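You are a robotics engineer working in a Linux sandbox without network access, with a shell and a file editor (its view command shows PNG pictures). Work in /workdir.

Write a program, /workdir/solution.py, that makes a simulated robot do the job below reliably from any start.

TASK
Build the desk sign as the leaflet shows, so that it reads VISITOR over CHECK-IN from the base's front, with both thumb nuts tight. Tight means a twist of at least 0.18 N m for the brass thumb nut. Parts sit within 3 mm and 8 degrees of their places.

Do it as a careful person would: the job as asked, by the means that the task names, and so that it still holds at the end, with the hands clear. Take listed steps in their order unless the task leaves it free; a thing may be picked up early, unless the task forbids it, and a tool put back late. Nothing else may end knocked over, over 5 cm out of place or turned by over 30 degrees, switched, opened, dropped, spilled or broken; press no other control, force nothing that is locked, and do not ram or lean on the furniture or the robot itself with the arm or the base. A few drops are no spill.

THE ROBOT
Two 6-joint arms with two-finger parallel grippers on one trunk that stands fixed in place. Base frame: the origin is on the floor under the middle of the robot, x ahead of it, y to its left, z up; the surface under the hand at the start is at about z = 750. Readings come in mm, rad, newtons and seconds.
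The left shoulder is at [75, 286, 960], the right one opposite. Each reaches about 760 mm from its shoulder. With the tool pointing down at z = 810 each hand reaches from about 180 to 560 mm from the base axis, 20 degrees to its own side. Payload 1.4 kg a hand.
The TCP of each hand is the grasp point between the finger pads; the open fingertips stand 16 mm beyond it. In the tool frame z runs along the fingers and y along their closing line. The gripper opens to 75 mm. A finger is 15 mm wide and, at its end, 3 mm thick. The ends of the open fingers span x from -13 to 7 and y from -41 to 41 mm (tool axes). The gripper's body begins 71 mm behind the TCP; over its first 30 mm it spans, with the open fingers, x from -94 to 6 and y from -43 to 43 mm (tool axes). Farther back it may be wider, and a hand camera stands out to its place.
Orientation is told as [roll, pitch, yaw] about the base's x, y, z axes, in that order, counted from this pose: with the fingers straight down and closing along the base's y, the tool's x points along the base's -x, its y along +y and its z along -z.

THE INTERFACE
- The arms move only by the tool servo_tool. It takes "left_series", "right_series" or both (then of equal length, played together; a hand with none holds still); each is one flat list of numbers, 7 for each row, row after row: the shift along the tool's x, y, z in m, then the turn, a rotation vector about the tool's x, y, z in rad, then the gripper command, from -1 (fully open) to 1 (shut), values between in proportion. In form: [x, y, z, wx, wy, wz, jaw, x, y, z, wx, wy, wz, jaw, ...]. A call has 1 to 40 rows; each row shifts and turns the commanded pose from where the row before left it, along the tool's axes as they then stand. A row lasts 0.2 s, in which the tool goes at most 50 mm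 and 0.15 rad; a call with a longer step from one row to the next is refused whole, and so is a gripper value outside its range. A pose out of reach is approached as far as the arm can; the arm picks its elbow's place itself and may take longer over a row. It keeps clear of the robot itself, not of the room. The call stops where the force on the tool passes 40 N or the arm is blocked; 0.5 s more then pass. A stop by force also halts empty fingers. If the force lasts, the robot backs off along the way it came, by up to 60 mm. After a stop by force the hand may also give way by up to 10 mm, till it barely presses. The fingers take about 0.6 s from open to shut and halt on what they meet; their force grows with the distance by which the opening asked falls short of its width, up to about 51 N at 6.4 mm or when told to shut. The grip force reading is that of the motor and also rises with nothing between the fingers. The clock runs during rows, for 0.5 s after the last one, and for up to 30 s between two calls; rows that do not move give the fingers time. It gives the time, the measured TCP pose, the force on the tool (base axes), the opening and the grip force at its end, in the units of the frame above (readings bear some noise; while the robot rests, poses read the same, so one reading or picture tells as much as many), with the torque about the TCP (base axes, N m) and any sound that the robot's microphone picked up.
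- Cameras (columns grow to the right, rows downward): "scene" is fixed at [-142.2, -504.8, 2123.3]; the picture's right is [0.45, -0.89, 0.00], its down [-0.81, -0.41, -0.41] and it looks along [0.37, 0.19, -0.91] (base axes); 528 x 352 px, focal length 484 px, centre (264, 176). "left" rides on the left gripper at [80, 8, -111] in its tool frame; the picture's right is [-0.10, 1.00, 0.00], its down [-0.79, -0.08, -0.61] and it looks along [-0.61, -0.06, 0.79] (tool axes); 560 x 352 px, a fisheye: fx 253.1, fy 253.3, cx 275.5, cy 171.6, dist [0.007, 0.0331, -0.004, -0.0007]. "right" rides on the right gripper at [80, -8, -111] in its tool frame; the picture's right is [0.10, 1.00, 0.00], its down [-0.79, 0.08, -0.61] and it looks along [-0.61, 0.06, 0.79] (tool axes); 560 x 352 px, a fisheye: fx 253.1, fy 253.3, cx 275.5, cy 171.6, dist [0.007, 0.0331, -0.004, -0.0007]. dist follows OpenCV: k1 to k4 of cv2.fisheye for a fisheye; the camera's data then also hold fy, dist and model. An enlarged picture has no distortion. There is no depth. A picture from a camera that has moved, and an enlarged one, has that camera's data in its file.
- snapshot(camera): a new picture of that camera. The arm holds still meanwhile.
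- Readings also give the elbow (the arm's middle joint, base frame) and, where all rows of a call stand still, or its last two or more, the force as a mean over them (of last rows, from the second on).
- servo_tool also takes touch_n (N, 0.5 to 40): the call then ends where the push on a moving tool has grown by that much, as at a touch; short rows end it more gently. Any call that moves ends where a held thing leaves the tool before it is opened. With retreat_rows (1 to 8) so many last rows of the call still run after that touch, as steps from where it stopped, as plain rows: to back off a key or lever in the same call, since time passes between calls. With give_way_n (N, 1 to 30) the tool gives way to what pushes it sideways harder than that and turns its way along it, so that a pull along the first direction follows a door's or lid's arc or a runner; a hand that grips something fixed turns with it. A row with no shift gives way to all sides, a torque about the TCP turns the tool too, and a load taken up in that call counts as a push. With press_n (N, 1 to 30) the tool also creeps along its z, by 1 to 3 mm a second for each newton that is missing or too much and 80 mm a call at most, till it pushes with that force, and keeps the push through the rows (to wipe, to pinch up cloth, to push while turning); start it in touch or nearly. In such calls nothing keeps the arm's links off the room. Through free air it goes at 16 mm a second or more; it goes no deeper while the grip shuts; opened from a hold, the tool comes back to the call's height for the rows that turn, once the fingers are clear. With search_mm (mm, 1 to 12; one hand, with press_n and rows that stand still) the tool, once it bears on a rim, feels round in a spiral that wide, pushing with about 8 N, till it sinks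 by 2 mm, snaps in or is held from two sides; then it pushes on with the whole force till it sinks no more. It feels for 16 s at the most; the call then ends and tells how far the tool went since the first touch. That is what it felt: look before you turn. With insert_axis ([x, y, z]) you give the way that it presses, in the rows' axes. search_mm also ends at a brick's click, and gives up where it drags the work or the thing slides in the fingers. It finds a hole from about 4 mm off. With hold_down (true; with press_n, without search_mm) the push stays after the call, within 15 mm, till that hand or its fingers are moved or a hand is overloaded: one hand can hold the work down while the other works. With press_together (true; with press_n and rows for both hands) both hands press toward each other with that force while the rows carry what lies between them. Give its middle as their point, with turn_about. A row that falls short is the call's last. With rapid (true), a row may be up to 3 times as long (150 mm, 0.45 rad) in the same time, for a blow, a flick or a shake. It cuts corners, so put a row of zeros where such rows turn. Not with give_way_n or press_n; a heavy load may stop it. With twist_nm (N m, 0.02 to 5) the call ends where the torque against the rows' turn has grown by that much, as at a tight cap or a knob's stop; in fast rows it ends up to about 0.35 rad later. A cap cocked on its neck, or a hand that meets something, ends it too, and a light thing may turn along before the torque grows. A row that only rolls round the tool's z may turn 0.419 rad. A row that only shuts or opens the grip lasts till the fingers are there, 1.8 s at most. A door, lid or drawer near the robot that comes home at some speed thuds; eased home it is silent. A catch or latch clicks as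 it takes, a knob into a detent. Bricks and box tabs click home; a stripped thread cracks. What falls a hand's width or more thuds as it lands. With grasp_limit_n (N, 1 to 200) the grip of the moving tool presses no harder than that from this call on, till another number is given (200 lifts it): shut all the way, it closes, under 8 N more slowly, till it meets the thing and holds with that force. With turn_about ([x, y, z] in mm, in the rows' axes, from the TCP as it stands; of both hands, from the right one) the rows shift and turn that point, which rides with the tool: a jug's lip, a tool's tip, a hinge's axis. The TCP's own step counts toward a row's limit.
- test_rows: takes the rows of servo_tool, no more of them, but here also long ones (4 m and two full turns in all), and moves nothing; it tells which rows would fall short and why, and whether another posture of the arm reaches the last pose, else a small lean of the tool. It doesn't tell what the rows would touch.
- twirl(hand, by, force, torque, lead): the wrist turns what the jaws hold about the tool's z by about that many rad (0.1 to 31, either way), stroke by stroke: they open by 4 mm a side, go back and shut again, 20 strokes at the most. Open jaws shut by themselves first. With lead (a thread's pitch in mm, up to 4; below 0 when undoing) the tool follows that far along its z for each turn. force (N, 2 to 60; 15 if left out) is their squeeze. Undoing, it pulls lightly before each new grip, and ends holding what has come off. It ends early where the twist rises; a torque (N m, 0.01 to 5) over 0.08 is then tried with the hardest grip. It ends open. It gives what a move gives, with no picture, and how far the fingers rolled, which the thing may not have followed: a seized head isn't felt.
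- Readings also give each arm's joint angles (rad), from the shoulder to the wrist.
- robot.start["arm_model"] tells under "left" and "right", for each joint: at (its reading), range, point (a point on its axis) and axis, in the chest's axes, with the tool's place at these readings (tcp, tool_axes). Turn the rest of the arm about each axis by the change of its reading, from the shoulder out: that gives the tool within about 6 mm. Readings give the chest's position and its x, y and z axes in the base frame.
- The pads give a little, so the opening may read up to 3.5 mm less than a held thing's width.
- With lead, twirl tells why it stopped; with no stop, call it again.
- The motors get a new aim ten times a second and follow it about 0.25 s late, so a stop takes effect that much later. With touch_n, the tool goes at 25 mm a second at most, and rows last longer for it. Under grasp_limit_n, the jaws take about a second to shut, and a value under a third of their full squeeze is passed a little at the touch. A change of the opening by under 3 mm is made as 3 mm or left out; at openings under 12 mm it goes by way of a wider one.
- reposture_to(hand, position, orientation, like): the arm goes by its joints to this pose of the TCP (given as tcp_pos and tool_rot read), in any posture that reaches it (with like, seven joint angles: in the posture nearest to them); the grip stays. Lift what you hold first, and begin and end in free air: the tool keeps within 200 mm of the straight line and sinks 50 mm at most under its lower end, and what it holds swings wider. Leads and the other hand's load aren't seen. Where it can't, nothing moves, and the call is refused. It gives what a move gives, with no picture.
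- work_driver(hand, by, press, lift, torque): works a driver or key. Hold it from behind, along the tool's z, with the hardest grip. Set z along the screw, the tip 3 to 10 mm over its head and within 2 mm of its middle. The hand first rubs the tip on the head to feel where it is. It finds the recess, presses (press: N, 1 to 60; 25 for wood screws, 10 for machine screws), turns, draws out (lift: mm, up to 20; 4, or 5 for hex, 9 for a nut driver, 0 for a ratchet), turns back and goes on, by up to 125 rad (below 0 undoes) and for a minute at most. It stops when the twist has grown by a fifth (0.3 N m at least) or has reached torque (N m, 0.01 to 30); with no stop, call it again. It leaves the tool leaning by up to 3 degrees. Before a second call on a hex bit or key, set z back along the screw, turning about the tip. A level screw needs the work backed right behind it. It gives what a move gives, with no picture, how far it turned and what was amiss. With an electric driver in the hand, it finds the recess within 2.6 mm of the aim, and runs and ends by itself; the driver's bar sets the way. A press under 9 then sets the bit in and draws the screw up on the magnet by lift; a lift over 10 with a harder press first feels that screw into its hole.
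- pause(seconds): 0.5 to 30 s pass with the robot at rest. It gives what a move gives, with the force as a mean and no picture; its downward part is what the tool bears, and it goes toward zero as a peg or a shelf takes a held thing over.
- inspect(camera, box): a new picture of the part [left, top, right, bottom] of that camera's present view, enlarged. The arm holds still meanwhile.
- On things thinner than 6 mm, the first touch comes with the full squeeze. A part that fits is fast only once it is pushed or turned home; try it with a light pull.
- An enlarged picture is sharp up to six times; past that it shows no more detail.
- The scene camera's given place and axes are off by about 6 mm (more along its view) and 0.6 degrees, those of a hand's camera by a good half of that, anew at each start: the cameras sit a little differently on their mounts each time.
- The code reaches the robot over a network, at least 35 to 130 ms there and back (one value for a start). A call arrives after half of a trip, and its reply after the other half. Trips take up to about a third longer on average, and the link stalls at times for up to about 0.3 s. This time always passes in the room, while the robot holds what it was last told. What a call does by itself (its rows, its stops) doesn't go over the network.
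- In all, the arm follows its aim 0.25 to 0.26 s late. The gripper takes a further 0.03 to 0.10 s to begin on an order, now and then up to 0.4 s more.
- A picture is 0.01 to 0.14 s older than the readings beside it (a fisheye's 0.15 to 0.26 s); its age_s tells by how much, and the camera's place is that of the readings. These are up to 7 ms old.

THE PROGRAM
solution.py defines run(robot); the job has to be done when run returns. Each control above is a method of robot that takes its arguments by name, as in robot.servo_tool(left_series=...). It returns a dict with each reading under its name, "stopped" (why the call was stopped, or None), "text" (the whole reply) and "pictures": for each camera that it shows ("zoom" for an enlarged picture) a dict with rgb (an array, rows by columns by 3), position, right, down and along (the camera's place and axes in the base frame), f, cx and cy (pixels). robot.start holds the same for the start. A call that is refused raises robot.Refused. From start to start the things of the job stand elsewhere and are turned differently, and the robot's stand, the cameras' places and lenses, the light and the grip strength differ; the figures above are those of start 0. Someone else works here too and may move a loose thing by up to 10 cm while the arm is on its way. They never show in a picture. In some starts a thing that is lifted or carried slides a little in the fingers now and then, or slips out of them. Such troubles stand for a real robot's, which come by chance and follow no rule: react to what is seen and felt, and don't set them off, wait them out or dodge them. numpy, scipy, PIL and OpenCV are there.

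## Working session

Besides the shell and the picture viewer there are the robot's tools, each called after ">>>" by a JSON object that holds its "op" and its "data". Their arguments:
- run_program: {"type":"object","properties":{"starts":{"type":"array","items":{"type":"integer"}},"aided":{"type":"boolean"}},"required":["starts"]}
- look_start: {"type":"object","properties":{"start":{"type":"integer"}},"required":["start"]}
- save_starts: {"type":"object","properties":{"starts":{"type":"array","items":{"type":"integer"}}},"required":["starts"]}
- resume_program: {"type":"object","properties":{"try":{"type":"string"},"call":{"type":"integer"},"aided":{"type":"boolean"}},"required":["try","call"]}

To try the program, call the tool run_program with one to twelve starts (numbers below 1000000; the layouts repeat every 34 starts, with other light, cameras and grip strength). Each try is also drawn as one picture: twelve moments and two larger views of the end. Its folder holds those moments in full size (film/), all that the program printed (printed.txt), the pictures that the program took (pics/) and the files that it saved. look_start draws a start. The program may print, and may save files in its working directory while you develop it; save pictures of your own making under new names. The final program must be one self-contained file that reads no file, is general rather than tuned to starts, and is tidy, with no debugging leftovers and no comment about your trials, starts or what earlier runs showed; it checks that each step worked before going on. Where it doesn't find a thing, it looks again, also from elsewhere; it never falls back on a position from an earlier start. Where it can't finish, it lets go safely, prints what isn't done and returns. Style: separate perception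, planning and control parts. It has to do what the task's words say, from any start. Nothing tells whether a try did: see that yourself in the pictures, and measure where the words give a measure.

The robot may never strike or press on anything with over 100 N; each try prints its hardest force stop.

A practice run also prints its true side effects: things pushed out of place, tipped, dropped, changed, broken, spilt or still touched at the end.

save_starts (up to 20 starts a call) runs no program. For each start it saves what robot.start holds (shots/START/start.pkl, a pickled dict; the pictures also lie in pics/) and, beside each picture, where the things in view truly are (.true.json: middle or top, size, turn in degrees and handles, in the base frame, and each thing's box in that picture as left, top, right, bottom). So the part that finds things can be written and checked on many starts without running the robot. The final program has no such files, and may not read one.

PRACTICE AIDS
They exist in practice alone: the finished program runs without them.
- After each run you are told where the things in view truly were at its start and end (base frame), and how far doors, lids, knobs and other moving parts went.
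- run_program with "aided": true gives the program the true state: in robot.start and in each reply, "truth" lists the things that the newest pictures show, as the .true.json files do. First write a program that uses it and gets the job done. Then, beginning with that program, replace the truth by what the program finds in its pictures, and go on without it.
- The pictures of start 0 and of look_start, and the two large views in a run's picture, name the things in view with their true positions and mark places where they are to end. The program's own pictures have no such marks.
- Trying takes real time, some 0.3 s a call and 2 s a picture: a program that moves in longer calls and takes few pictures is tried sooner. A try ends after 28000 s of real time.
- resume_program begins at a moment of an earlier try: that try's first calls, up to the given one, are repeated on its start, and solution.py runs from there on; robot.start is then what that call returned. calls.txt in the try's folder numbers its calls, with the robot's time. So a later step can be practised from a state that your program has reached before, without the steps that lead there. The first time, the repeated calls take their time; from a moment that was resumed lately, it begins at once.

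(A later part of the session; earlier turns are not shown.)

View /workdir/runs/043_start167/film.png

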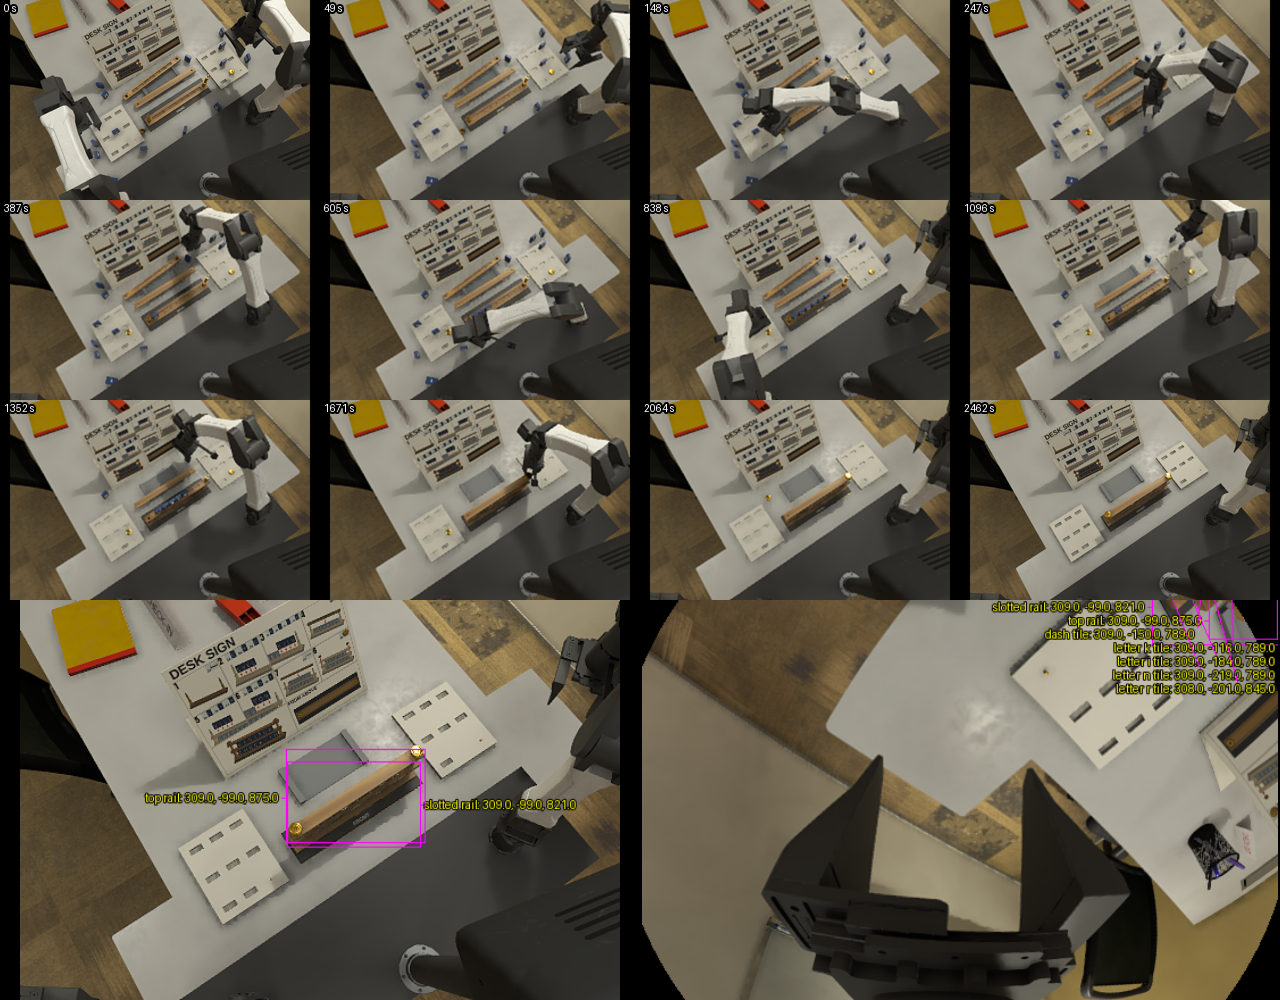

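```bash
cd /workdir && cat src/80_hand.py src/85_skills.py
```

```text
# ======================================================================================
# Control: one hand
# ======================================================================================

HALF_BAND = np.array([0.004, 0.015, 0.015, 0.010, 0.012, 0.011])
TRIM_GAIN = np.array([1.0, 1.0, 0.7, 0.75, 1.0, 1.0])
STIFFNESS = np.array([80.0, 80.0, 80.0, 10.0, 10.0, 10.0]) * 1000
ROW_SHIFT, ROW_TURN, MAX_ROWS, FAST = 45.0, 0.14, 40, 60.0
STOPS = {"left the tool": Slip, "force": Bump, "blocked": Bump}


class Hand:
    """Moves one arm. Its joints stop short of their command by a friction band, so each
    command is sent that far beyond its goal; the bands are learned on the way."""

    def __init__(self, robot, side):
        self.robot, self.side = robot, side
        self.reading = robot.start
        read = self.read_pose()
        self.arm = Arm(side, inverse(read) @ camera_pose(robot.start["pictures"][side]))
        self.command = self.joints
        self.band, self.anchored, self.strain = HALF_BAND.copy(), np.zeros(6), 0.0
        self.jaw, self.white = -1.0, np.zeros(3, np.float32)
        self.lens = Picture(robot.start["pictures"][side], self.arm, self.command, self.gap, self.white)
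        self.held, self.grip, self.width = None, None, 0.0

    def read_pose(self):
        axes = Rotation.from_euler("xyz", self.reading[self.side + "_tool_rot"]).as_matrix()
        return frame(axes @ FINGERS_DOWN, self.reading[self.side + "_tcp_pos"])

    @property
    def joints(self):
        return self.arm.backward(self.read_pose())

    @property
    def preload(self):
        return preload_of(self.command, self.joints)

    @property
    def tool(self):
        return self.arm.true_tool(self.joints, self.preload)

    @property
    def gap(self):
        return self.reading[self.side + "_finger_gap"]

    @property
    def twist(self):
        """The torque against a clockwise turn about the vertical, with the joints' friction."""
        return self.reading[self.side + "_moment"][2]

    @property
    def grasp(self):
        return Grasp(inverse(self.grip), self.width, 0.0)

    @property
    def holds(self):
        return self.held is not None and self.width - 4 < self.gap < self.width + 2.5

    def look(self):
        data = self.robot.snapshot(camera=self.side)["pictures"][self.side]
        return Picture(data, self.arm, self.command, self.gap, self.white)

    def zoom(self, points, least=60.0):
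        """An enlarged picture that holds these points."""
        pixels = self.lens.seen_from(self.joints).project(points)
        size = np.array(self.lens.rgb.shape[1::-1])
        half = np.clip(np.ptp(pixels, axis=0).max() / 2 + 8, least / 2, size[1] / 2)
        middle = np.clip((pixels.min(0) + pixels.max(0)) / 2, half, size - half)
        box = np.r_[middle - half, middle + half].round().tolist()
        data = self.robot.inspect(camera=self.side, box=box)["pictures"]["zoom"]
        return Picture(data, self.arm, self.command, self.gap, self.white)

    def send(self, commands, rest=1, **options):
        """Play one row for each joint command, and some rows that stand still."""
        poses = [self.arm.forward(joints) for joints in [self.command, *commands]]
        steps = [inverse(a) @ b for a, b in zip(poses, poses[1:])] + [np.eye(4)] * rest
        rows = np.array([[*(step[:3, 3] / 1000), *rotation_vector(step), self.jaw] for step in steps])
        for first in range(0, len(rows), MAX_ROWS):
            series = {self.side + "_series": rows[first:first + MAX_ROWS].ravel().tolist()}
            try:
                self.reading = self.robot.servo_tool(**series, **options)
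                stopped = self.reading["stopped"] or ("short" in self.reading["text"] and "it fell short")
            except self.robot.Refused as refusal:
                stopped = refusal
            if stopped:
                self.command, self.anchored, self.strain = self.joints, np.zeros(6), 0.0
                kind = next((kind for words, kind in STOPS.items() if words in str(stopped)), Trouble)
                raise kind(f"the {self.side} arm stopped: {stopped}")
        self.command = commands[-1] if len(commands) else self.command

    def _rows_to(self, start, end, pace):
        """Commands from one to another in steps that a row can make."""
        for count in itertools.count(1):
            commands = np.linspace(start, end, count + 1)
            poses = [self.arm.forward(joints) for joints in commands]
            steps = np.array([difference(a, b) for a, b in zip(poses, poses[1:])])
            turn, move = np.linalg.norm(steps.reshape(-1, 2, 3), axis=2).max(0)
            if turn < ROW_TURN and move < ROW_SHIFT and (np.abs(end - start) * LEVERS).max() < pace * count:
                return list(commands[1:])

    def follow(self, postures, pace=FAST, dwell=1, strains=None, least=0.2):
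        """Go through these postures, in a straight line of the joints from each to the next.

        With strains, the commands lie that much farther still, to push on something. In free
        air the joints come to rest a band short of the command; that tells where the command
        is, and how wide the bands are."""
        commands, here, free = [self.command], self.joints, strains is None
        lead, run = self.command - here - self.strain, np.zeros(6)
        for posture, strain in zip(postures, [0.0] * len(postures) if free else strains):
            step = posture - here
            moving = np.abs(step) * LEVERS > np.where(step * lead >= self.band * np.abs(step) / 2, 0, least)
            posture = np.where(moving, posture, here)
            turned = np.where(moving, np.sign(step) * self.band, lead)
            if np.abs(turned - lead).max() > 0.004:
                commands += self._rows_to(commands[-1], here + turned + self.strain, FAST)
            commands += self._rows_to(commands[-1], posture + turned + strain, pace)
            commands += commands[-1:] * dwell
            run = np.where(moving & (run * step < 0), 0, run) + posture - here
            here, lead, self.strain = posture, turned, strain
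        before = self.joints
        self.send(commands[1:], (4 if pace > FAST / 2 else 2) - dwell)
        if free:
            way = np.sign(lead)
            slid = (np.abs(run) > 0.015) | ((self.joints - before) * way * LEVERS > 0.4)
            short = (self.command - self.joints) * way - self.band
            self.band = self.band + 0.15 * np.clip(short, -0.01, 0.01) * (self.anchored == -way)
            self.anchored = np.where(slid, way, 0)
            stuck = np.clip(self.command - self.joints, -self.band, self.band)
            self.command = self.joints + np.where(slid, way * self.band, stuck)

    def posture_for(self, tool):
        """The joints for a true pose, with the backlash of the way there."""
        joints = self.arm.joints_for(tool, self.preload, 0.0)
        if joints is None:
            raise Trouble("a pose is out of reach")
        moving = np.abs(joints - self.joints) > 0.001
        preload = np.where(moving, np.sign(joints - self.joints), self.preload)
        better = self.arm.joints_for(tool, preload, 0.0)
        return joints if better is None else better

    def line(self, *goals, pace=15.0):
        """Go through true poses in straight lines."""
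        postures = []
        for start, goal in zip([self.tool, *goals], goals):
            twist = difference(start, goal)
            count = int(max(np.linalg.norm(twist[3:]) / 14, np.linalg.norm(twist[:3]) / 0.1)) + 1
            postures += [self.posture_for(nudged(start, twist * (k + 1) / count)) for k in range(count)]
        self.follow(postures, pace, dwell=0)

    def push(self, stages, point, pace=4.0):
        """Go through true poses while a point of the tool pushes with a force; stages are
        pairs of a pose and a force."""
        postures = [self.posture_for(tool) for tool, _ in stages]
        strains = [self.arm.point_rates(joints, point) @ force / STIFFNESS
                   for joints, (_, force) in zip(postures, stages)]
        self.follow(postures, pace, dwell=0, strains=strains, least=0.7)

    def trim(self, goal, within=1.0, tries=5):
        """Bring the tool to a true pose near by; gives the error left. Small steps scatter, so a
        little more error will do after each try."""
        for attempt in range(tries + 1):
            twist = difference(self.tool, goal)
            error = max(np.linalg.norm(twist[3:]), 60 * np.linalg.norm(twist[:3]))
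            if error < within * (1 + 0.3 * attempt) or attempt == tries:
                return error
            step = self.posture_for(goal) - self.joints
            miss = np.abs(step) * LEVERS
            self.follow([self.joints + TRIM_GAIN * step * (miss > 0.5 * min(within, miss.max()))], dwell=0)

    def relax(self):
        """Take the push out of the joints."""
        self.send(self._rows_to(self.command, self.joints, FAST), rest=0)
        self.anchored, self.strain = np.zeros(6), 0.0

    def anchor(self):
        """Move every joint a little, upward, to learn where its command is."""
        self.follow([self.joints - 0.03 * np.r_[np.sign(self.joints[0]), 1, 1, np.sign(self.joints[3:])]])

    def aim_gap(self, gap):
        """The fingers go to this gap during the next move."""
        self.jaw = float(np.clip(1 - 2 * gap / MAX_GAP, -1, 1))

    def open(self, gap):
        self.aim_gap(gap)
        self.send([], rest=2)

    def shut(self, squeeze=200):
        self.aim_gap(0)
        self.send([], rest=2, grasp_limit_n=squeeze)

    def take(self, thing, grasp):
        """Shut on a thing; the pads centre it and turn it square to themselves."""
        self.shut()
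        self.held, self.width = thing, grasp.width
        off = inverse(self.tool) @ thing.pose @ grasp.entry
        self.grip = twist_frame(np.r_[rotation_vector(off), off[:3, 3]] * (0, 1, 0, 1, 0, 1)) @ inverse(grasp.tool)
        if not self.holds:
            raise Trouble(f"{thing.name} is not between the fingers")
        thing.pinched = np.abs(grasp.tool[:3, 1]).argmax()

    def find_held(self, others, *points):
        """A picture of the held thing and of these points, and the grip that it shows; other
        things may hide a part of it."""
        thing = self.held
        if not self.holds:
            raise Trouble(f"{thing.name} is no longer between the fingers")
        thing.pose = self.tool @ self.grip
        picture = self.look() if isinstance(thing, Rail) else self.zoom(np.concatenate([thing.corners, *points]), 130)
        return picture, find_in_hand(thing, self.grip, picture, others)

    def measure(self, others, *points):
        """Correct the grip by such a picture; gives the picture."""
        picture, self.grip = self.find_held(others, *points)
        return picture

    def release(self):
        """Open gently and draw the fingers back."""
        self.relax()
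        if self.jaw == 1:
            self.open(self.gap + 18)
        if self.held is not None:
            self.held.pinched = None
        self.held = None
        self.withdraw()

    def lift(self):
        self.line(raised(self.tool, leeway(self.arm, self.tool, raised, (*LIFTS, 10))))

    def withdraw(self):
        """Go back along the fingers, or else upward, as far as the arm can."""
        tool = self.tool
        for move, distances in ((backed, APPROACHES), (raised, LIFTS), (backed, (20, 10))):
            if distance := leeway(self.arm, tool, move, distances):
                return self.line(move(tool, distance), pace=20)


# ======================================================================================
# Control: fitting the parts
# ======================================================================================

NO_FORCE = np.zeros(3)


class Seating:
    """Puts the held tile into a slot. Its leading corner goes in where there is room, is
    pushed into the slot's corner, and stays there while the tile is raised upright."""

    HIGH, OVER = (4.0, 7.0, 50.0), (3.2, 4.0)

    def __init__(self, hand, host, index, scene):
        self.hand, self.host, self.scene = hand, host, scene
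        self.tries = {Slot(host, index, side): 0 for side in (-1, 1)}
        self.choose_side()

    def choose_side(self):
        """Lean to the side that has failed less often, or else to the handier one."""
        obstacles = Obstacles(self.scene.things(self.hand.held))
        costs = {slot: slot.cost(self.hand.arm, self.hand.grasp, obstacles, 0.0) + 50 * count
                 for slot, count in self.tries.items()}
        self.slot = min(costs, key=costs.get)
        if np.isinf(costs[self.slot]):
            raise Trouble("the tile has turned in the fingers")

    def tool(self, place, lean=1.0, swing=0.0):
        return self.slot.leaning(place, lean, swing) @ inverse(self.hand.grip)

    def felt(self):
        return self.slot.place_of(self.hand.tool @ self.hand.grip)

    def push(self, *stages, pace=4.0):
        """Stages are the force toward the corner, the leading corner's place, lean and swing."""
        self.hand.push([(self.tool(*pose), -self.slot.direction(force)) for force, *pose in stages],
                       transform(self.hand.grip, self.slot.lead), pace)

    def measure(self):
        around = transform(self.host.pose, self.slot.rim + box_corners((-24, -60, 0), (24, 16, 0)))
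        picture = self.hand.measure([self.scene.base], around)
        self.slot.host = self.scene.as_seen(self.host, picture)
        return picture

    def touch_down(self):
        """Set the tile on the rim. A picture tells least along its line of sight, so the tile
        is taken to be where, on that line, it touches."""
        self.hand.line(self.tool((*self.OVER, 12)), pace=10)
        self.hand.line(self.tool((*self.OVER, 3)), pace=4)
        self.hand.trim(self.tool((*self.OVER, 3)), 1.8, 1)
        self.push((NO_FORCE, (*self.OVER, -4.5), 1.0), pace=3)
        eye, pose = self.measure().eye, self.hand.held.pose
        poses = [shift(*step * unit(transform(pose, self.slot.lead) - eye)) @ pose
                 for step in np.arange(-5, 5, 0.1)]
        places = np.array([self.slot.place_of(pose) for pose in poses])
        depths = ((SLOT_SIZE - places[:, :2]) * np.tan([TILT_ACROSS, TILT_ALONG])).min(1)
        touching = places[:, 2] < -depths * np.all(places[:, :2] > 0, axis=1)
        if touching.any() and not touching[0]:
            self.hand.grip = inverse(self.hand.tool) @ poses[touching.argmax()]

    def slide_in(self):
        """Whether the tile goes down to the slot's floor."""
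        if np.abs(self.felt() - (*self.OVER, -2)).max() > 7:
            return False
        corner = (0.4, 0.2, min(self.felt()[2], -1.8) - 0.3)
        self.push(((3, 3, 4), corner, 1.0))
        if np.any(self.felt()[:2] > (1.6, 1.4)):
            self.push(((4.5, 4.5, 3), corner, 1.0))
        if np.any(self.felt()[:2] < (-3.5, -4.5)):
            return False
        self.push(((2.3, 2.3, 4), (0.7, 0.3, -4.5), 0.8), ((1.7, 1.7, 5.5), (0.5, 0.3, -6), 0.55),
                  ((1.5, 1.5, 7), (0.3, 0.2, -7), 0.3), pace=5)
        if self.felt()[2] > -5.5:
            self.push(*(((0, 0.5, 6), (0.6, 0.3, -7), 0.3, swing * DEG) for swing in (3, -3, 0)), pace=2.5)
        if self.felt()[2] > -4.5:
            return False
        self.push(((0, 0, 5), (0.5, 0.5, -7), 0.0), pace=6)
        return self.felt()[2] < -5.5

    def run(self):
        for _ in range(4):
            self.measure()
            side = self.slot.side
            self.choose_side()
            if self.slot.side != side:
                self.hand.line(self.tool(self.HIGH))
                self.measure()
            self.touch_down()
            if self.slide_in():
                return
            self.tries[self.slot] += 1
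            self.hand.relax()
            self.hand.line(raised(self.hand.tool, 18), pace=6)
            self.hand.line(self.tool(self.HIGH))
        raise Trouble("the tile doesn't go into its slot")


class Mounting:
    """Puts the held rail over the posts: at each step of theirs first the hole near the hand,
    then the far one."""

    def __init__(self, hand, scene):
        self.hand, self.scene, self.base = hand, scene, scene.base

    def tool(self, near, far, offset=(0, 0), swing=0.0):
        """The tool's pose with the holes at these heights."""
        axes = rot_z(swing / (2 * POST_Y)) @ rot_x((far - near) / (2 * POST_Y))
        hole = frame(axes, (offset[0], offset[1] - POST_Y, near))
        return self.base.pose @ hole @ shift(0, POST_Y, 0) @ inverse(self.hand.grip)

    def beside(self, height):
        return self.tool(POST_TIP + height, POST_TIP + height + 2, (-30, 0))

    def felt(self):
        """The places of the near hole and of the far one, from the feet of their posts."""
        holes = np.c_[Base.posts, (0, 0)]
        return transform(inverse(self.base.pose) @ self.hand.tool @ self.hand.grip, holes) - holes

    def push(self, tools, force=NO_FORCE):
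        self.hand.push([(tool, self.base.pose[:3, :3] @ force) for tool in tools],
                       transform(self.hand.grip, (0, -60, 0)), 3)

    def near_drops(self, level):
        """Whether the near hole goes over the step that ends at this height. The rail slopes, so
        that the step's rim dips into the hole and guides it while the rail is drawn along."""
        slope = 24 if level == POST_TIP else 13
        for aside in (0, 1.2, -1.2, 2.4, -2.4):
            def tool(height, along):
                return self.tool(level + height, level + height + slope, (aside, along))

            self.hand.line(tool(4, -1.5), pace=8)
            self.hand.trim(tool(4, -1.5))
            self.push([tool(-5, -1.5)])
            for along, force in ((1.0, (0, 2.5, -1)), (-1.0, (0, -2.5, -1))):
                if self.felt()[0, 2] > level - 2.5:
                    self.push([tool(-5, along)], force)
            if self.felt()[0, 2] < level - 2.5:
                return True
            self.hand.relax()
        return False

    def far_drops(self, level):
        """Whether the far hole goes over that step too, as it is swung to and fro."""
        self.push([self.tool(level - 6, level + 7), self.tool(level - 6, level - 9)])
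        for width, along in ((8, 0), (12, 1), (15, -1)):
            self.push([self.tool(level - 6, level - 9, (0, along), swing) for swing in (width, -width, 0)])
            if self.felt()[1, 2] < level - 8.5:
                break
        return self.felt()[1, 2] < level - 4 and abs(self.felt()[1, 0]) < 10

    def lift_off(self):
        """Level the rail and draw it off the posts."""
        self.hand.relax()
        level = self.felt()[:, 2].max()
        self.hand.line(self.tool(level, level), self.tool(POST_TIP + 12, POST_TIP + 14), pace=6)

    def run(self):
        seat = self.hand.held.seat
        for _ in range(3):
            self.hand.line(self.beside(10))
            self.base = self.scene.as_seen(self.scene.base, self.hand.measure([]))
            if all(self.near_drops(top) and self.far_drops(top) for _, top in POST_STEPS[::-1] if top > seat):
                self.hand.line(self.tool(seat + 1, seat + 1), pace=6)
                self.push([self.tool(seat - 1, seat - 1)], -2 * UP)
                if np.all(self.felt()[:, 2] - seat < (5, 6)):
                    return
            self.lift_off()
        raise Trouble("the rail doesn't go over the posts")


class AtPost:
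    """Work at the tip of one post."""

    def __init__(self, hand, post, scene):
        self.hand, self.post, self.scene = hand, post, scene
        self.tip = transform(scene.base.pose, (*post, POST_TIP))

    @property
    def shank(self):
        return self.tip + box_corners((-9, -9, -85), (9, 9, 0))

    def find_tip(self, picture):
        self.tip = transform(self.scene.as_seen(self.scene.base, picture).pose, (*self.post, POST_TIP))


class Threading(AtPost):
    """Puts the held thumb nut on a post and gives it its first turn."""

    @property
    def yaws(self):
        if not np.isfinite(nut_cost(self.hand.arm, self.hand.grasp, self.tip)):
            raise Trouble("the nut has turned in the fingers")
        return starting_yaws(self.hand.arm, self.tip, self.hand.grasp.tool)

    def tool(self, height, yaw):
        """The tool's pose with the nut's collar that high over the post's tip."""
        return frame(rot_z(yaw), self.tip + (height - NUT_COLLAR[1]) * UP) @ inverse(self.hand.grip)

    def felt(self):
        """The nut's collar from the post's tip."""
        return transform(self.hand.tool @ self.hand.grip, NUT_COLLAR[1] * UP) - self.tip

    def push(self, height, yaws, force, pace):
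        self.hand.push([(self.tool(height, yaw), -force * UP) for yaw in yaws], self.hand.grip[:3, 3], pace)

    def run(self):
        hand = self.hand
        for _ in range(4):
            hand.line(self.tool(NUT_HOVER, self.yaws[0]))
            self.find_tip(hand.measure([], self.shank))
            yaws = self.yaws
            hand.line(self.tool(3, yaws[0]), pace=4)
            hand.trim(self.tool(3, yaws[0]), 0.7, 4)
            self.push(-6, yaws[:1], 0, 3)
            self.push(-9, yaws[:1], 2, 3)
            self.push(self.felt()[2] - 0.5, yaws, 3, FAST)
            if self.felt()[2] < -3 and np.linalg.norm(self.felt()[:2]) < 5:
                return
            hand.relax()
            hand.line(self.tool(3, yaws[-1]), pace=4)
            hand.follow([hand.posture_for(self.tool(3, yaw)) for yaw in yaws[::-1]], dwell=0)
        raise Trouble("the nut doesn't go on its post")


class Screwing(AtPost):
    """Screws a started thumb nut down, stroke by stroke, and tightens it."""

    OPEN, LIGHT_SQUEEZE, WHOLE_WAY = 50.0, 22.0, 9 * 2 * np.pi
    SEATING_TWIST, TIGHT_TWIST, FULL_TWIST, TIGHTENING_LEAD = 0.08, 0.24, 0.3, 3.4 * DEG

    def __init__(self, hand, post, scene, nut):
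        super().__init__(hand, post, scene)
        self.nut, self.hold = nut, turning_tool(hand.arm, self.tip)
        self.yaws = stroke_yaws(hand.arm, self.tip, self.hold, TURNING_HEIGHTS)
        self.friction = 0.0

    def tool(self, yaw):
        return frame(rot_z(yaw), self.tip + (NUT_SEAT - POST_TIP) * UP) @ self.hold

    def above(self):
        """A pose over the nut from which the fingers can come down around it."""
        for yaw in self.yaws:
            if distance := leeway(self.hand.arm, self.tool(yaw), backed, APPROACHES[1:]):
                return backed(self.tool(yaw), distance)
        raise Trouble("the nut is out of reach")

    @property
    def yaw(self):
        middle = self.yaws.mean()
        return middle + heading(rot_z(-middle) @ -self.hand.tool[:3, 0])

    @property
    def twist(self):
        """The torque that the nut bears."""
        return self.hand.twist - self.friction

    def go_back(self, yaw):
        """Let the nut go and turn the open fingers to a yaw."""
        self.hand.open(self.OPEN)
        self.hand.relax()
        yaws = np.linspace(self.yaw, yaw, int(abs(yaw - self.yaw) / (8 * DEG)) + 2)
        self.hand.follow([self.hand.posture_for(self.tool(yaw)) for yaw in yaws], dwell=0)

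    def regrip(self, yaw, squeeze):
        self.go_back(yaw)
        self.hand.shut(squeeze)
        if abs(self.hand.gap - 2 * NUT_HEAD[0]) > 4:
            raise Trouble("the nut is not on its post", self.nut)

    def turn(self, yaws):
        self.hand.push([(self.tool(yaw), -UP) for yaw in yaws], np.zeros(3), FAST)

    def feel_friction(self):
        """The twist that is read in a stroke with open fingers."""
        self.go_back(self.yaws[0])
        twists = []
        for part in np.array_split(self.yaws[1:], 7):
            self.turn(part)
            twists.append(self.hand.twist)
        return np.mean(twists)

    def run_down(self):
        """One stroke with a grip that slips at a light twist; whether the nut met the rail. Then
        the twist grows, or the fingers roll off the nut's middle."""
        self.regrip(self.yaws[0], self.LIGHT_SQUEEZE)
        for part in np.array_split(self.yaws[1:], 4):
            try:
                self.turn(part)
            except Slip:
                return True
            aside = np.linalg.norm(difference(self.tool(self.yaw), self.hand.tool)[3:5])
            if self.twist > self.SEATING_TWIST or aside > 7 or self.hand.gap < 2 * NUT_HEAD[0] - 2:
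                return True
        return False

    def tighten(self):
        """Turn on with the full grip; whether the nut has borne a twist that makes it tight. The
        wrist's command leads the nut by a fixed angle, which bounds the twist."""
        self.regrip(self.yaws[len(self.yaws) // 4], 200)
        twists = [0.0] * 4
        while np.mean(twists[-4:]) < self.FULL_TWIST and len(twists) < 50 and self.yaw > self.yaws[-2]:
            self.turn([self.yaw - self.TIGHTENING_LEAD])
            twists.append(self.twist)
            if len(twists) > 16 and np.mean(twists[-4:]) < self.SEATING_TWIST / 2:
                break
        return np.mean(twists[-4:]) > self.TIGHT_TWIST

    def run(self):
        self.find_tip(self.hand.look())
        self.hand.line(self.tool(self.yaw), pace=8)
        self.friction = self.feel_friction()
        strokes = int(self.WHOLE_WAY / np.ptp(self.yaws))
        for stroke in range(2 * strokes):
            if (self.run_down() or stroke >= strokes) and self.tighten():
                return
        raise Trouble("the nut doesn't get tight")
```

```bash
cd /workdir && cat w.sh; ./w.sh 043 164 845 858 230; echo; ./w.sh 043 139 968 980 230
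```

```text
#!/bin/bash
# w.sh RUN START from to [width]
awk -v a=$3 -v b=$4 '{n=substr($2,2)+0} $2~/^#/ && n>=a && n<=b' /workdir/runs/$1_start$2/log.txt | cut -c1-${5:-200} | grep -vE "  seat|as_seen|  sits|touched"
 1835.9 #845   turn -123.8 (aim -123.8) M 0.09 gap 25.0 at [-0.5 -0.2  8.5]
 1854.7 #851   turn 44.6 (aim 44.2) M 0.09 gap 24.5 at [0.4 0.2 8.2]
 1857.9 #852   turn -11.7 (aim -11.8) M 0.08 gap 24.5 at [ 0.7 -0.9  8.3]
 1861.5 #853   turn -65.7 (aim -67.8) M 0.31 gap 24.5 at [ 0.2 -1.5  8.3]
 1861.5 #853  tighten 0.07
 1862.8 #854 TROUBLE the right arm stopped: it fell short None < send open go_back regrip tighten run tighten_nut
 1862.8 #854 STEP recover
 1868.0 #857 STEP tighten_nut (0.0, -152.0)

 2075.0 #969   turn 91.8 (aim 91.8) M 0.07 gap 24.7 at [ 1.2 -1.7  7.7]
 2078.0 #970   turn 36.1 (aim 35.8) M 0.1 gap 24.7 at [-1.1 -1.3  7.6]
 2081.6 #971   turn -20.0 (aim -20.2) M 0.1 gap 24.7 at [-1.4  1.   7.5]
 2085.8 #972   turn -75.8 (aim -76.2) M 0.1 gap 24.7 at [-0.7  1.9  7.2]
 2102.1 #977 TROUBLE the nut is not on its post Nut@[409 -48 893] < regrip run_down run tighten_nut work run
 2102.1 #977 STEP recover
```

```bash
cd /workdir && ./w.sh 043 164 857 915 200 | head -70; sed -n 852,856p runs/043_start164/calls.txt | cut -c1-400; echo; ./w.sh 043 139 940 1040 200 | grep -v "  turn " | head -40
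```

```text
 1868.0 #857 STEP tighten_nut (0.0, -152.0)
 1883.5 #864   turn 68.7 (aim 68.2) M 0.07 gap 49.5 at [-1.4  1.4  6.6]
 1886.1 #865   turn 36.5 (aim 36.2) M 0.04 gap 49.5 at [-1.6  0.9  7.2]
 1888.7 #866   turn 4.7 (aim 4.2) M 0.08 gap 49.5 at [-0.8  1.2  7.7]
 1891.5 #867   turn -27.4 (aim -27.8) M 0.07 gap 49.5 at [-0.4  0.6  7.8]
 1894.2 #868   turn -59.5 (aim -59.8) M 0.07 gap 49.5 at [0.1 0.8 7.7]
 1896.8 #869   turn -91.4 (aim -91.8) M 0.03 gap 49.5 at [-0.9 -0.2  7.6]
 1899.6 #870   turn -123.4 (aim -123.8) M 0.08 gap 49.5 at [-2.6  0.8  7.5]
 1917.2 #876   turn 45.9 (aim 44.2) M 0.29 gap 25.0 at [1.3 1.1 8.3]
 1917.2 #876  tighten 0.06
 1918.7 #877 TROUBLE the right arm stopped: it fell short None < send open go_back regrip tighten run tighten_nut
 1918.7 #877 STEP recover
 1923.6 #880 STEP tighten_nut (0.0, -152.0)
 1936.7 #887   turn 67.6 (aim 68.2) M 0.06 gap 50.0 at [-4.3 -0.3  7.7]
 1939.3 #888   turn 35.9 (aim 36.2) M 0.06 gap 50.0 at [-3.5  0.5  6.7]
 1941.6 #889   turn 3.7 (aim 4.2) M 0.05 gap 50.0 at [-3.3 -0.3  7.8]
 1944.2 #890   turn -28.1 (aim -27.8) M 0.07 gap 50.0 at [-3.3  0.   6.3]
 1947.0 #891   turn -60.4 (aim -59.8) M 0.08 gap 50.0 at [-1.9 -0.5  6.7]
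 1949.6 #892   turn -92.2 (aim -91.8) M 0.06 gap 50.0 at [-3.3  0.4  7.1]
 1952.2 #893   turn -124.4 (aim -123.8) M 0.04 gap 50.0 at [-3.3 -0.8  6.8]
 1969.8 #899   turn 45.5 (aim 44.2) M 0.25 gap 25.0 at [ 0.7 -0.9  8.2]
 1969.8 #899  tighten 0.06
 1977.8 #904   turn 42.8 (aim 40.4) M 0.4 gap 24.8 at [ 0.4 -1.3  8.9]
 1979.5 #905   turn 42.0 (aim 39.4) M 0.37 gap 24.8 at [ 0.5 -1.4  8.9]
 1981.3 #906   turn 40.9 (aim 38.6) M 0.39 gap 24.8 at [ 0.5 -1.4  8.8]
 1983.1 #907   turn 40.2 (aim 37.5) M 0.42 gap 24.8 at [ 0.7 -1.   9.1]
 1983.1 #907  tight True
 1991.6 #912   rise Nut@[ 310 -352  888] 1.0 fit 0.76
 1991.6 #912 STEP start_nut (0.0, 152.0)
852 1857.9 s servo_tool
853 1861.5 s servo_tool
854 1862.8 s servo_tool
855 1863.6 s servo_tool
856 1866.2 s servo_tool

 2102.1 #977 TROUBLE the nut is not on its post Nut@[409 -48 893] < regrip run_down run tighten_nut work run
 2102.1 #977 STEP recover
 2107.4 #981  search Nut [409.13 -47.76 893.5 ]
 2107.4 #981  survey
 2188.5 #1027  now ['Nut@[409 -48 891]']
 2188.5 #1027 STEP start_nut (0.0, 152.0)
 2188.5 #1027 STEP tighten_nut (0.0, 152.0)
```

```bash
cd /workdir && cat devlog.py | head -120
```

```text
# ---- dev logging (appended after devx)
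import traceback, json, zlib
LOG = []
class Proxy:
    def __init__(s, robot, calls=0):
        s._r, s.calls, s.t, s.start, s.Refused = robot, calls, robot.start['t'], robot.start, robot.Refused
    def __getattr__(s, n):
        f = getattr(s._r, n)
        def g(**k):
            s.calls += 1
            r = f(**k); s.t = r.get('t', s.t) or s.t
            if r.get('stopped') or re.search('thud|click|crack|sound|hear', r['text']): log('  REPLY', r['text'][:300].replace('\n', ' | '))
            return r
        return g
PX = [None]
_lf = [None]
def log(*a):
    if _lf[0] is None: _lf[0] = open('log.txt', 'w', buffering=1)
    print(f'{PX[0].t:7.1f} #{PX[0].calls}', *a, file=_lf[0])
def nm(t): return f"{type(t).__name__}{getattr(t,'letter','') or ''}@{t.place.round().astype(int)}"
def pz(p): return f"{p[:3,3].round(1)} z{p[2,:3].round(2)} yaw{heading(p[:3,0] if abs(p[2,0])<.8 else p[:3,2])/DEG:.0f}"
def gs(g): return f"w{g.width:.0f} z{np.round(g.tool[:3,2],2)} tip{transform(g.tool,(0,0,16)).round()} c{g.cost:.1f}" + (' SKEW' if g.entry is not g.tool else '')
def wrap(owner, name, before=None, after=None):
    f = owner[name] if isinstance(owner, dict) else getattr(owner, name)
    def g(*a, **k):
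        c = before(*a, **k) if before else None
        r = f(*a, **k)
        if after: after(r, c, *a, **k)
        return r
    g.__name__ = name
    owner.__setitem__(name, g) if isinstance(owner, dict) else setattr(owner, name, g)
def dbg(p, things, tag):
    k = 2 if p.distortion is not None else 1
    im = cv2.resize((255 * (p.rgb[..., ::-1] / 255.)**.75).astype('u1'), None, fx=k, fy=k, interpolation=cv2.INTER_CUBIC)
    for t in things:
        e = t.outline(transform(inverse(t.pose), p.eye))
        for uv in p.project(transform(t.pose, e.points)):
            if np.abs(uv).max() < 2000: cv2.circle(im, tuple(int(round(v * 16)) for v in (uv + .5) * k - .5), 12, (0, 255, 0), -1, cv2.LINE_AA, 4)
    cv2.putText(im, f'#{PX[0].calls} {tag}', (5, 15), 0, .5, (0, 255, 255))
    cv2.imwrite(f'd{PX[0].calls:04d}_{tag.split()[0]}.jpg', im)
_ti = Trouble.__init__
def _tinit(s, m, thing=None):
    _ti(s, m, thing); log('TROUBLE', m, thing and nm(thing), '<', ' '.join(f.name for f in traceback.extract_stack()[-9:-1][::-1] if f.name != 'g'))
Trouble.__init__ = _tinit
FIT = [0]
wrap(globals(), 'refine', None, lambda r, c, *a, **k: FIT.__setitem__(0, r))
def _conf(self, thing, pictures):
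    before = thing.pose; keep('confirm', self, thing, *pictures)
    r = _conf0(self, thing, pictures)
    d = deg6(difference(before, thing.pose)); log(f'  confirm {nm(thing)} fit {FIT[0]:.2f}', d.round(1), 'OK' if r else 'NOT THERE', len(pictures))
    if pictures and (FIT[0] < .7 or np.abs(d).max() > 3 or not r): dbg(pictures[0], [thing], 'confirm')
    return r
_conf0 = Scene.confirm; Scene.confirm = _conf
def keep(tag, *things):
    for p in things:
        if isinstance(p, Picture): p.masks = {}
    import io; b = io.BytesIO(); _P(b).dump(things); open(f'k{PX[0].calls:04d}_{tag}.pkl', 'wb').write(b.getvalue())
def _fih(thing, grip, picture, others):
    keep('hand', thing, grip, picture, others)
    try:
        r = _fih0(thing, grip, picture, others); fit = agreement([picture.sight(thing, 1, others)]); d = deg6(difference(grip, r))
        log(f'  in hand fit {fit:.2f} (tool axes)', d.round(1))
        if fit < .7 or np.abs(d).max() > 3: dbg(picture, [thing], 'hand')
        return r
    except Trouble:
        dbg(picture, [thing], 'hand'); raise
_fih0 = find_in_hand; find_in_hand = _fih
NREF = [0]
wrap(globals(), 'refine', lambda *a, **k: NREF.__setitem__(0, NREF[0] + 1))
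def _seen(r, c, self, thing, host, picture, **w): log(f'  as_seen fit {FIT[0]:.2f} guide {NREF[0]-c}', deg6(difference(thing.pose, r)).round(1)[2:])
wrap(Scene, 'expected', lambda *a, **k: NREF[0], _seen)
def _rise(r, c, self, thing, point, host, picture):
    keep('rise', self, thing, point, host, picture)
    log(f'  rise {nm(thing)} {r:.1f} fit {FIT[0]:.2f}')
    if abs(r) > 1.5 or FIT[0] < .6 or not isinstance(thing, Tile): dbg(picture, [thing, host], 'rise')
wrap(Scene, 'rise', None, _rise)
def _sits(r, c, self, thing, host, picture):
    log(f'  sits {nm(thing)} {r} {OFF[0]}')
    if not r: keep('sits', self, thing, host, picture); dbg(picture, [thing, host], 'sits')
OFF = [0]
wrap(globals(), 'letter_offset', None, lambda r, *a: OFF.__setitem__(0, r))
wrap(Scene, 'sits', None, _sits)
wrap(Scene, 'find_sign', lambda s, p: (keep('sign', s, *p), s.base.pose)[1], lambda r, c, s, p: log(' SIGN', deg6(difference(c, s.base.pose)).round(1)))
wrap(Worker, 'lay_down', lambda s, h: log(' LAY DOWN'))
wrap(globals(), 'read_face', None, lambda r, c, tile, picture, others: log('  read', nm(tile), r))
wrap(Worker, 'study', lambda s, t: t.pose, lambda r, c, s, t: log('  study', nm(t), pz(c), '->', pz(t.pose), f'fit {FIT[0]:.2f}'))
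wrap(Worker, 'pick', lambda s, h, t, g: log(' pick', h.side, nm(t), pz(t.pose), gs(g)), lambda r, c, s, h, t, g: log(f'  held gap {h.gap}'))
wrap(Worker, 'set_down', None, lambda r, c, s, h, p, st=None: log(' set down', nm(p.thing), pz(p.thing.pose)))
wrap(Worker, 'search', lambda s, k, p=None: log(' search', k.__name__, p), lambda r, c, s, *a: log(' now', [nm(t) for t in s.scene.loose]))
wrap(Scene, 'update', lambda s, p: keep('update', s, *p))
wrap(globals(), 'fit_at', lambda k, p, s, o, plain=False, wobble=None: keep('study', k, s, o, *p) if len(p) < 4 and p and p[0].distortion is None else None, lambda r, *a, **k: FIT.__setitem__(0, r[0]))
wrap(Hand, 'trim', None, lambda r, c, h, g, *a: log(f'   trim {r:.1f}', a) if r > max(1.5, a[0] if a else 0) else None)
wrap(Worker, 'survey', lambda s: log(' survey'))
wrap(Worker, 'get_bearings', None, lambda r, c, s: log('scene', '\n   '.join(f'{type(t).__name__} {pz(t.pose)}' for t in s.scene.things())))
wrap(Seating, 'push', None, lambda r, c, s, *a, **k: log('  seat', a[-1][2], 'W' * (len(a[-1]) > 3), s.felt().round(1)))
wrap(Seating, 'touch_down', None, lambda r, c, s: log('  touched', s.felt().round(1), 'side', s.slot.side))
wrap(Mounting, 'push', None, lambda r, c, s, *a, **k: log('  mount', s.felt().ravel().round(1), 'gap', s.hand.gap))
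wrap(Threading, 'push', None, lambda r, c, s, *a: log('  thread', s.felt().round(1), 'gap', s.hand.gap, 'M', s.hand.twist, len(a[1])))
wrap(Screwing, 'turn', None, lambda r, c, s, y: log(f'  turn {s.yaw/DEG:.1f} (aim {y[-1]/DEG:.1f}) M {s.hand.twist} gap {s.hand.gap} at', (s.hand.tool[:3, 3] - s.tip).round(1)))
wrap(Screwing, 'tighten', lambda s: log(' tighten', np.round(s.friction, 2)), lambda r, c, s: log(' tight', r))
def save(job, path):
    robots = [h.__dict__.pop('robot') for h in job.hands.values()]
    readings = [h.reading for h in job.hands.values()]
    for h in job.hands.values(): h.reading = {k: v for k, v in h.reading.items() if k != 'pictures'}; h.lens.masks = {}
    steps = job.__dict__.pop('steps')
    rgbs = [h.lens.rgb for h in job.hands.values()]
    for h in job.hands.values(): h.lens.rgb = np.zeros_like(h.lens.rgb)
    import io; b = io.BytesIO(); _P(b).dump(job); open(path, 'wb').write(zlib.compress(b.getvalue(), 1))
    job.steps = steps
    for h, r, d, rgb in zip(job.hands.values(), robots, readings, rgbs): h.robot, h.reading, h.lens.rgb = r, d, rgb
def restore(path, robot):
    import io; job = _U(io.BytesIO(zlib.decompress(open(path, 'rb').read()))).load()
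    for h in job.hands.values(): h.robot = robot
    keep = dict(job.__dict__); wi = Worker.__init__; Worker.__init__ = lambda s, r: None
    Job.__init__(job, robot); Worker.__init__ = wi; job.__dict__.update(keep); job.__dict__.setdefault('stuck_with', None); job.__dict__.setdefault('tried', Tried([], []))
    return job
def _step(name):
    def before(s, *a):
        log('STEP', name, *a); save(s, f'job{PX[0].calls:04d}.pkl')
    wrap(Job, name, before)
```

```bash
cd /workdir && grep -h "it fell short" runs/0[34]*/log.txt | sed 's/.*None < //' | cut -c1-70 | sort | uniq -c | sort -rn | head; grep -rhi "short" runs/*/printed.txt runs/*/log.txt 2>/dev/null | grep -v "it fell short" | cut -c1-330 | sed 's/^[ 0-9.#]*//' | sort | uniq | head -12
```

```text
      3 send open go_back regrip tighten run tighten_nut
      2 send follow line pick handle advance fetch
      2 send follow line lay_down free_hand recover
-100 790 130 30 right hand would fall short: row 1, 2, 5, 6, 7, 8, 9, 10, 11, 12, 13, 14, 15, 16, 17, 18, 19, 20, 21, 22, 23, 24, 25, 26, 27, 28, 29, 30, 31, 32, 33, 34, 35, 36, 37, 38, 39 (row 1: the arm would meet the other arm; short by 24.0 mm and 0.14 rad; no clear posture reaches the last pose from here)
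-100 790 130 30 right hand would fall short: row 1, 2, 9, 10, 11, 12, 13, 14, 15, 16, 17, 18, 19, 20, 21, 22, 23, 24, 25, 26, 27, 28, 29, 30, 31, 32, 33, 34, 35, 36, 37, 38, 39 (row 1: the arm would meet the other arm; short by 24.0 mm and 0.14 rad; no clear posture reaches the last pose from here)
-100 790 90 -45 right hand would fall short: row 25, 26, 27, 28, 29, 30, 31, 32, 33, 34, 35, 36, 37, 38, 39 (row 25: the arm would meet the robot's body; short by 5.0 mm and 0.0 rad; no clear posture reaches the last pose from here)
-100 790 90 -45 right hand would fall short: row 31, 32, 33, 34, 35, 36, 37, 38, 39 (row 31: the arm would meet the robot's body; short by 5.0 mm and 0.0 rad; no clear posture reaches the last pose from here)
-100 790 90 0 right hand would fall short: row 17, 18, 19, 20, 21, 22, 23, 24, 25, 26, 27, 28, 29, 30, 31, 32, 33, 34, 35, 36, 37, 38, 39 (row 17: the arm would meet the other arm; short by 3.0 mm and 0.0 rad; no clear posture reaches the last pose from here)
-100 800 130 0 right hand would fall short: row 10, 11, 12, 13, 14, 15, 16, 17, 18, 19, 20, 21, 22, 23, 24, 25, 26, 27, 28, 29, 30, 31, 32, 33, 34, 35, 36, 37, 38, 39 (row 10: the arm would meet the robot's body; short by 5.0 mm and 0.0 rad; no clear posture reaches the last pose from here)
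-100 800 130 0 right hand would fall short: row 15, 16, 17, 18, 19, 20, 21, 22, 23, 24, 25, 26, 27, 28, 29, 30, 31, 32, 33, 34, 35, 36, 37, 38, 39 (row 15: the arm would meet the robot's body; short by 6.0 mm and 0.0 rad; no clear posture reaches the last pose from here)
-100 815 90 -63 right hand would fall short: row 25, 26, 27, 28, 29, 30, 31, 32, 33, 34, 35, 36, 37, 38, 39 (row 25: the arm would meet the robot's body; short by 5.0 mm and 0.0 rad; no clear posture reaches the last pose from here)
-100 815 90 -63 right hand would fall short: row 31, 32, 33, 34, 35, 36, 37, 38, 39 (row 31: the arm would meet the robot's body; short by 5.0 mm and 0.0 rad; no clear posture reaches the last pose from here)
-300 790 0 0 right hand would fall short: row 31, 32, 33, 34, 35, 36, 37, 38, 39 (row 31: the arm would meet the robot's body; short by 5.0 mm and 0.0 rad; no clear posture reaches the last pose from here; it does with the tool turned by [-0.367, 0.367, 0.0] rad about the base axes)
-300 790 45 15 right hand would fall short: row 33, 34, 35, 36, 37, 38, 39 (row 33: the arm would meet the robot's body; short by 4.0 mm and 0.0 rad; no clear posture reaches the last pose from here)
-300 790 45 15 right hand would fall short: row 37, 38, 39 (row 37: the arm would meet the robot's body; short by 3.0 mm and 0.0 rad; no clear posture reaches the last pose from here)
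```

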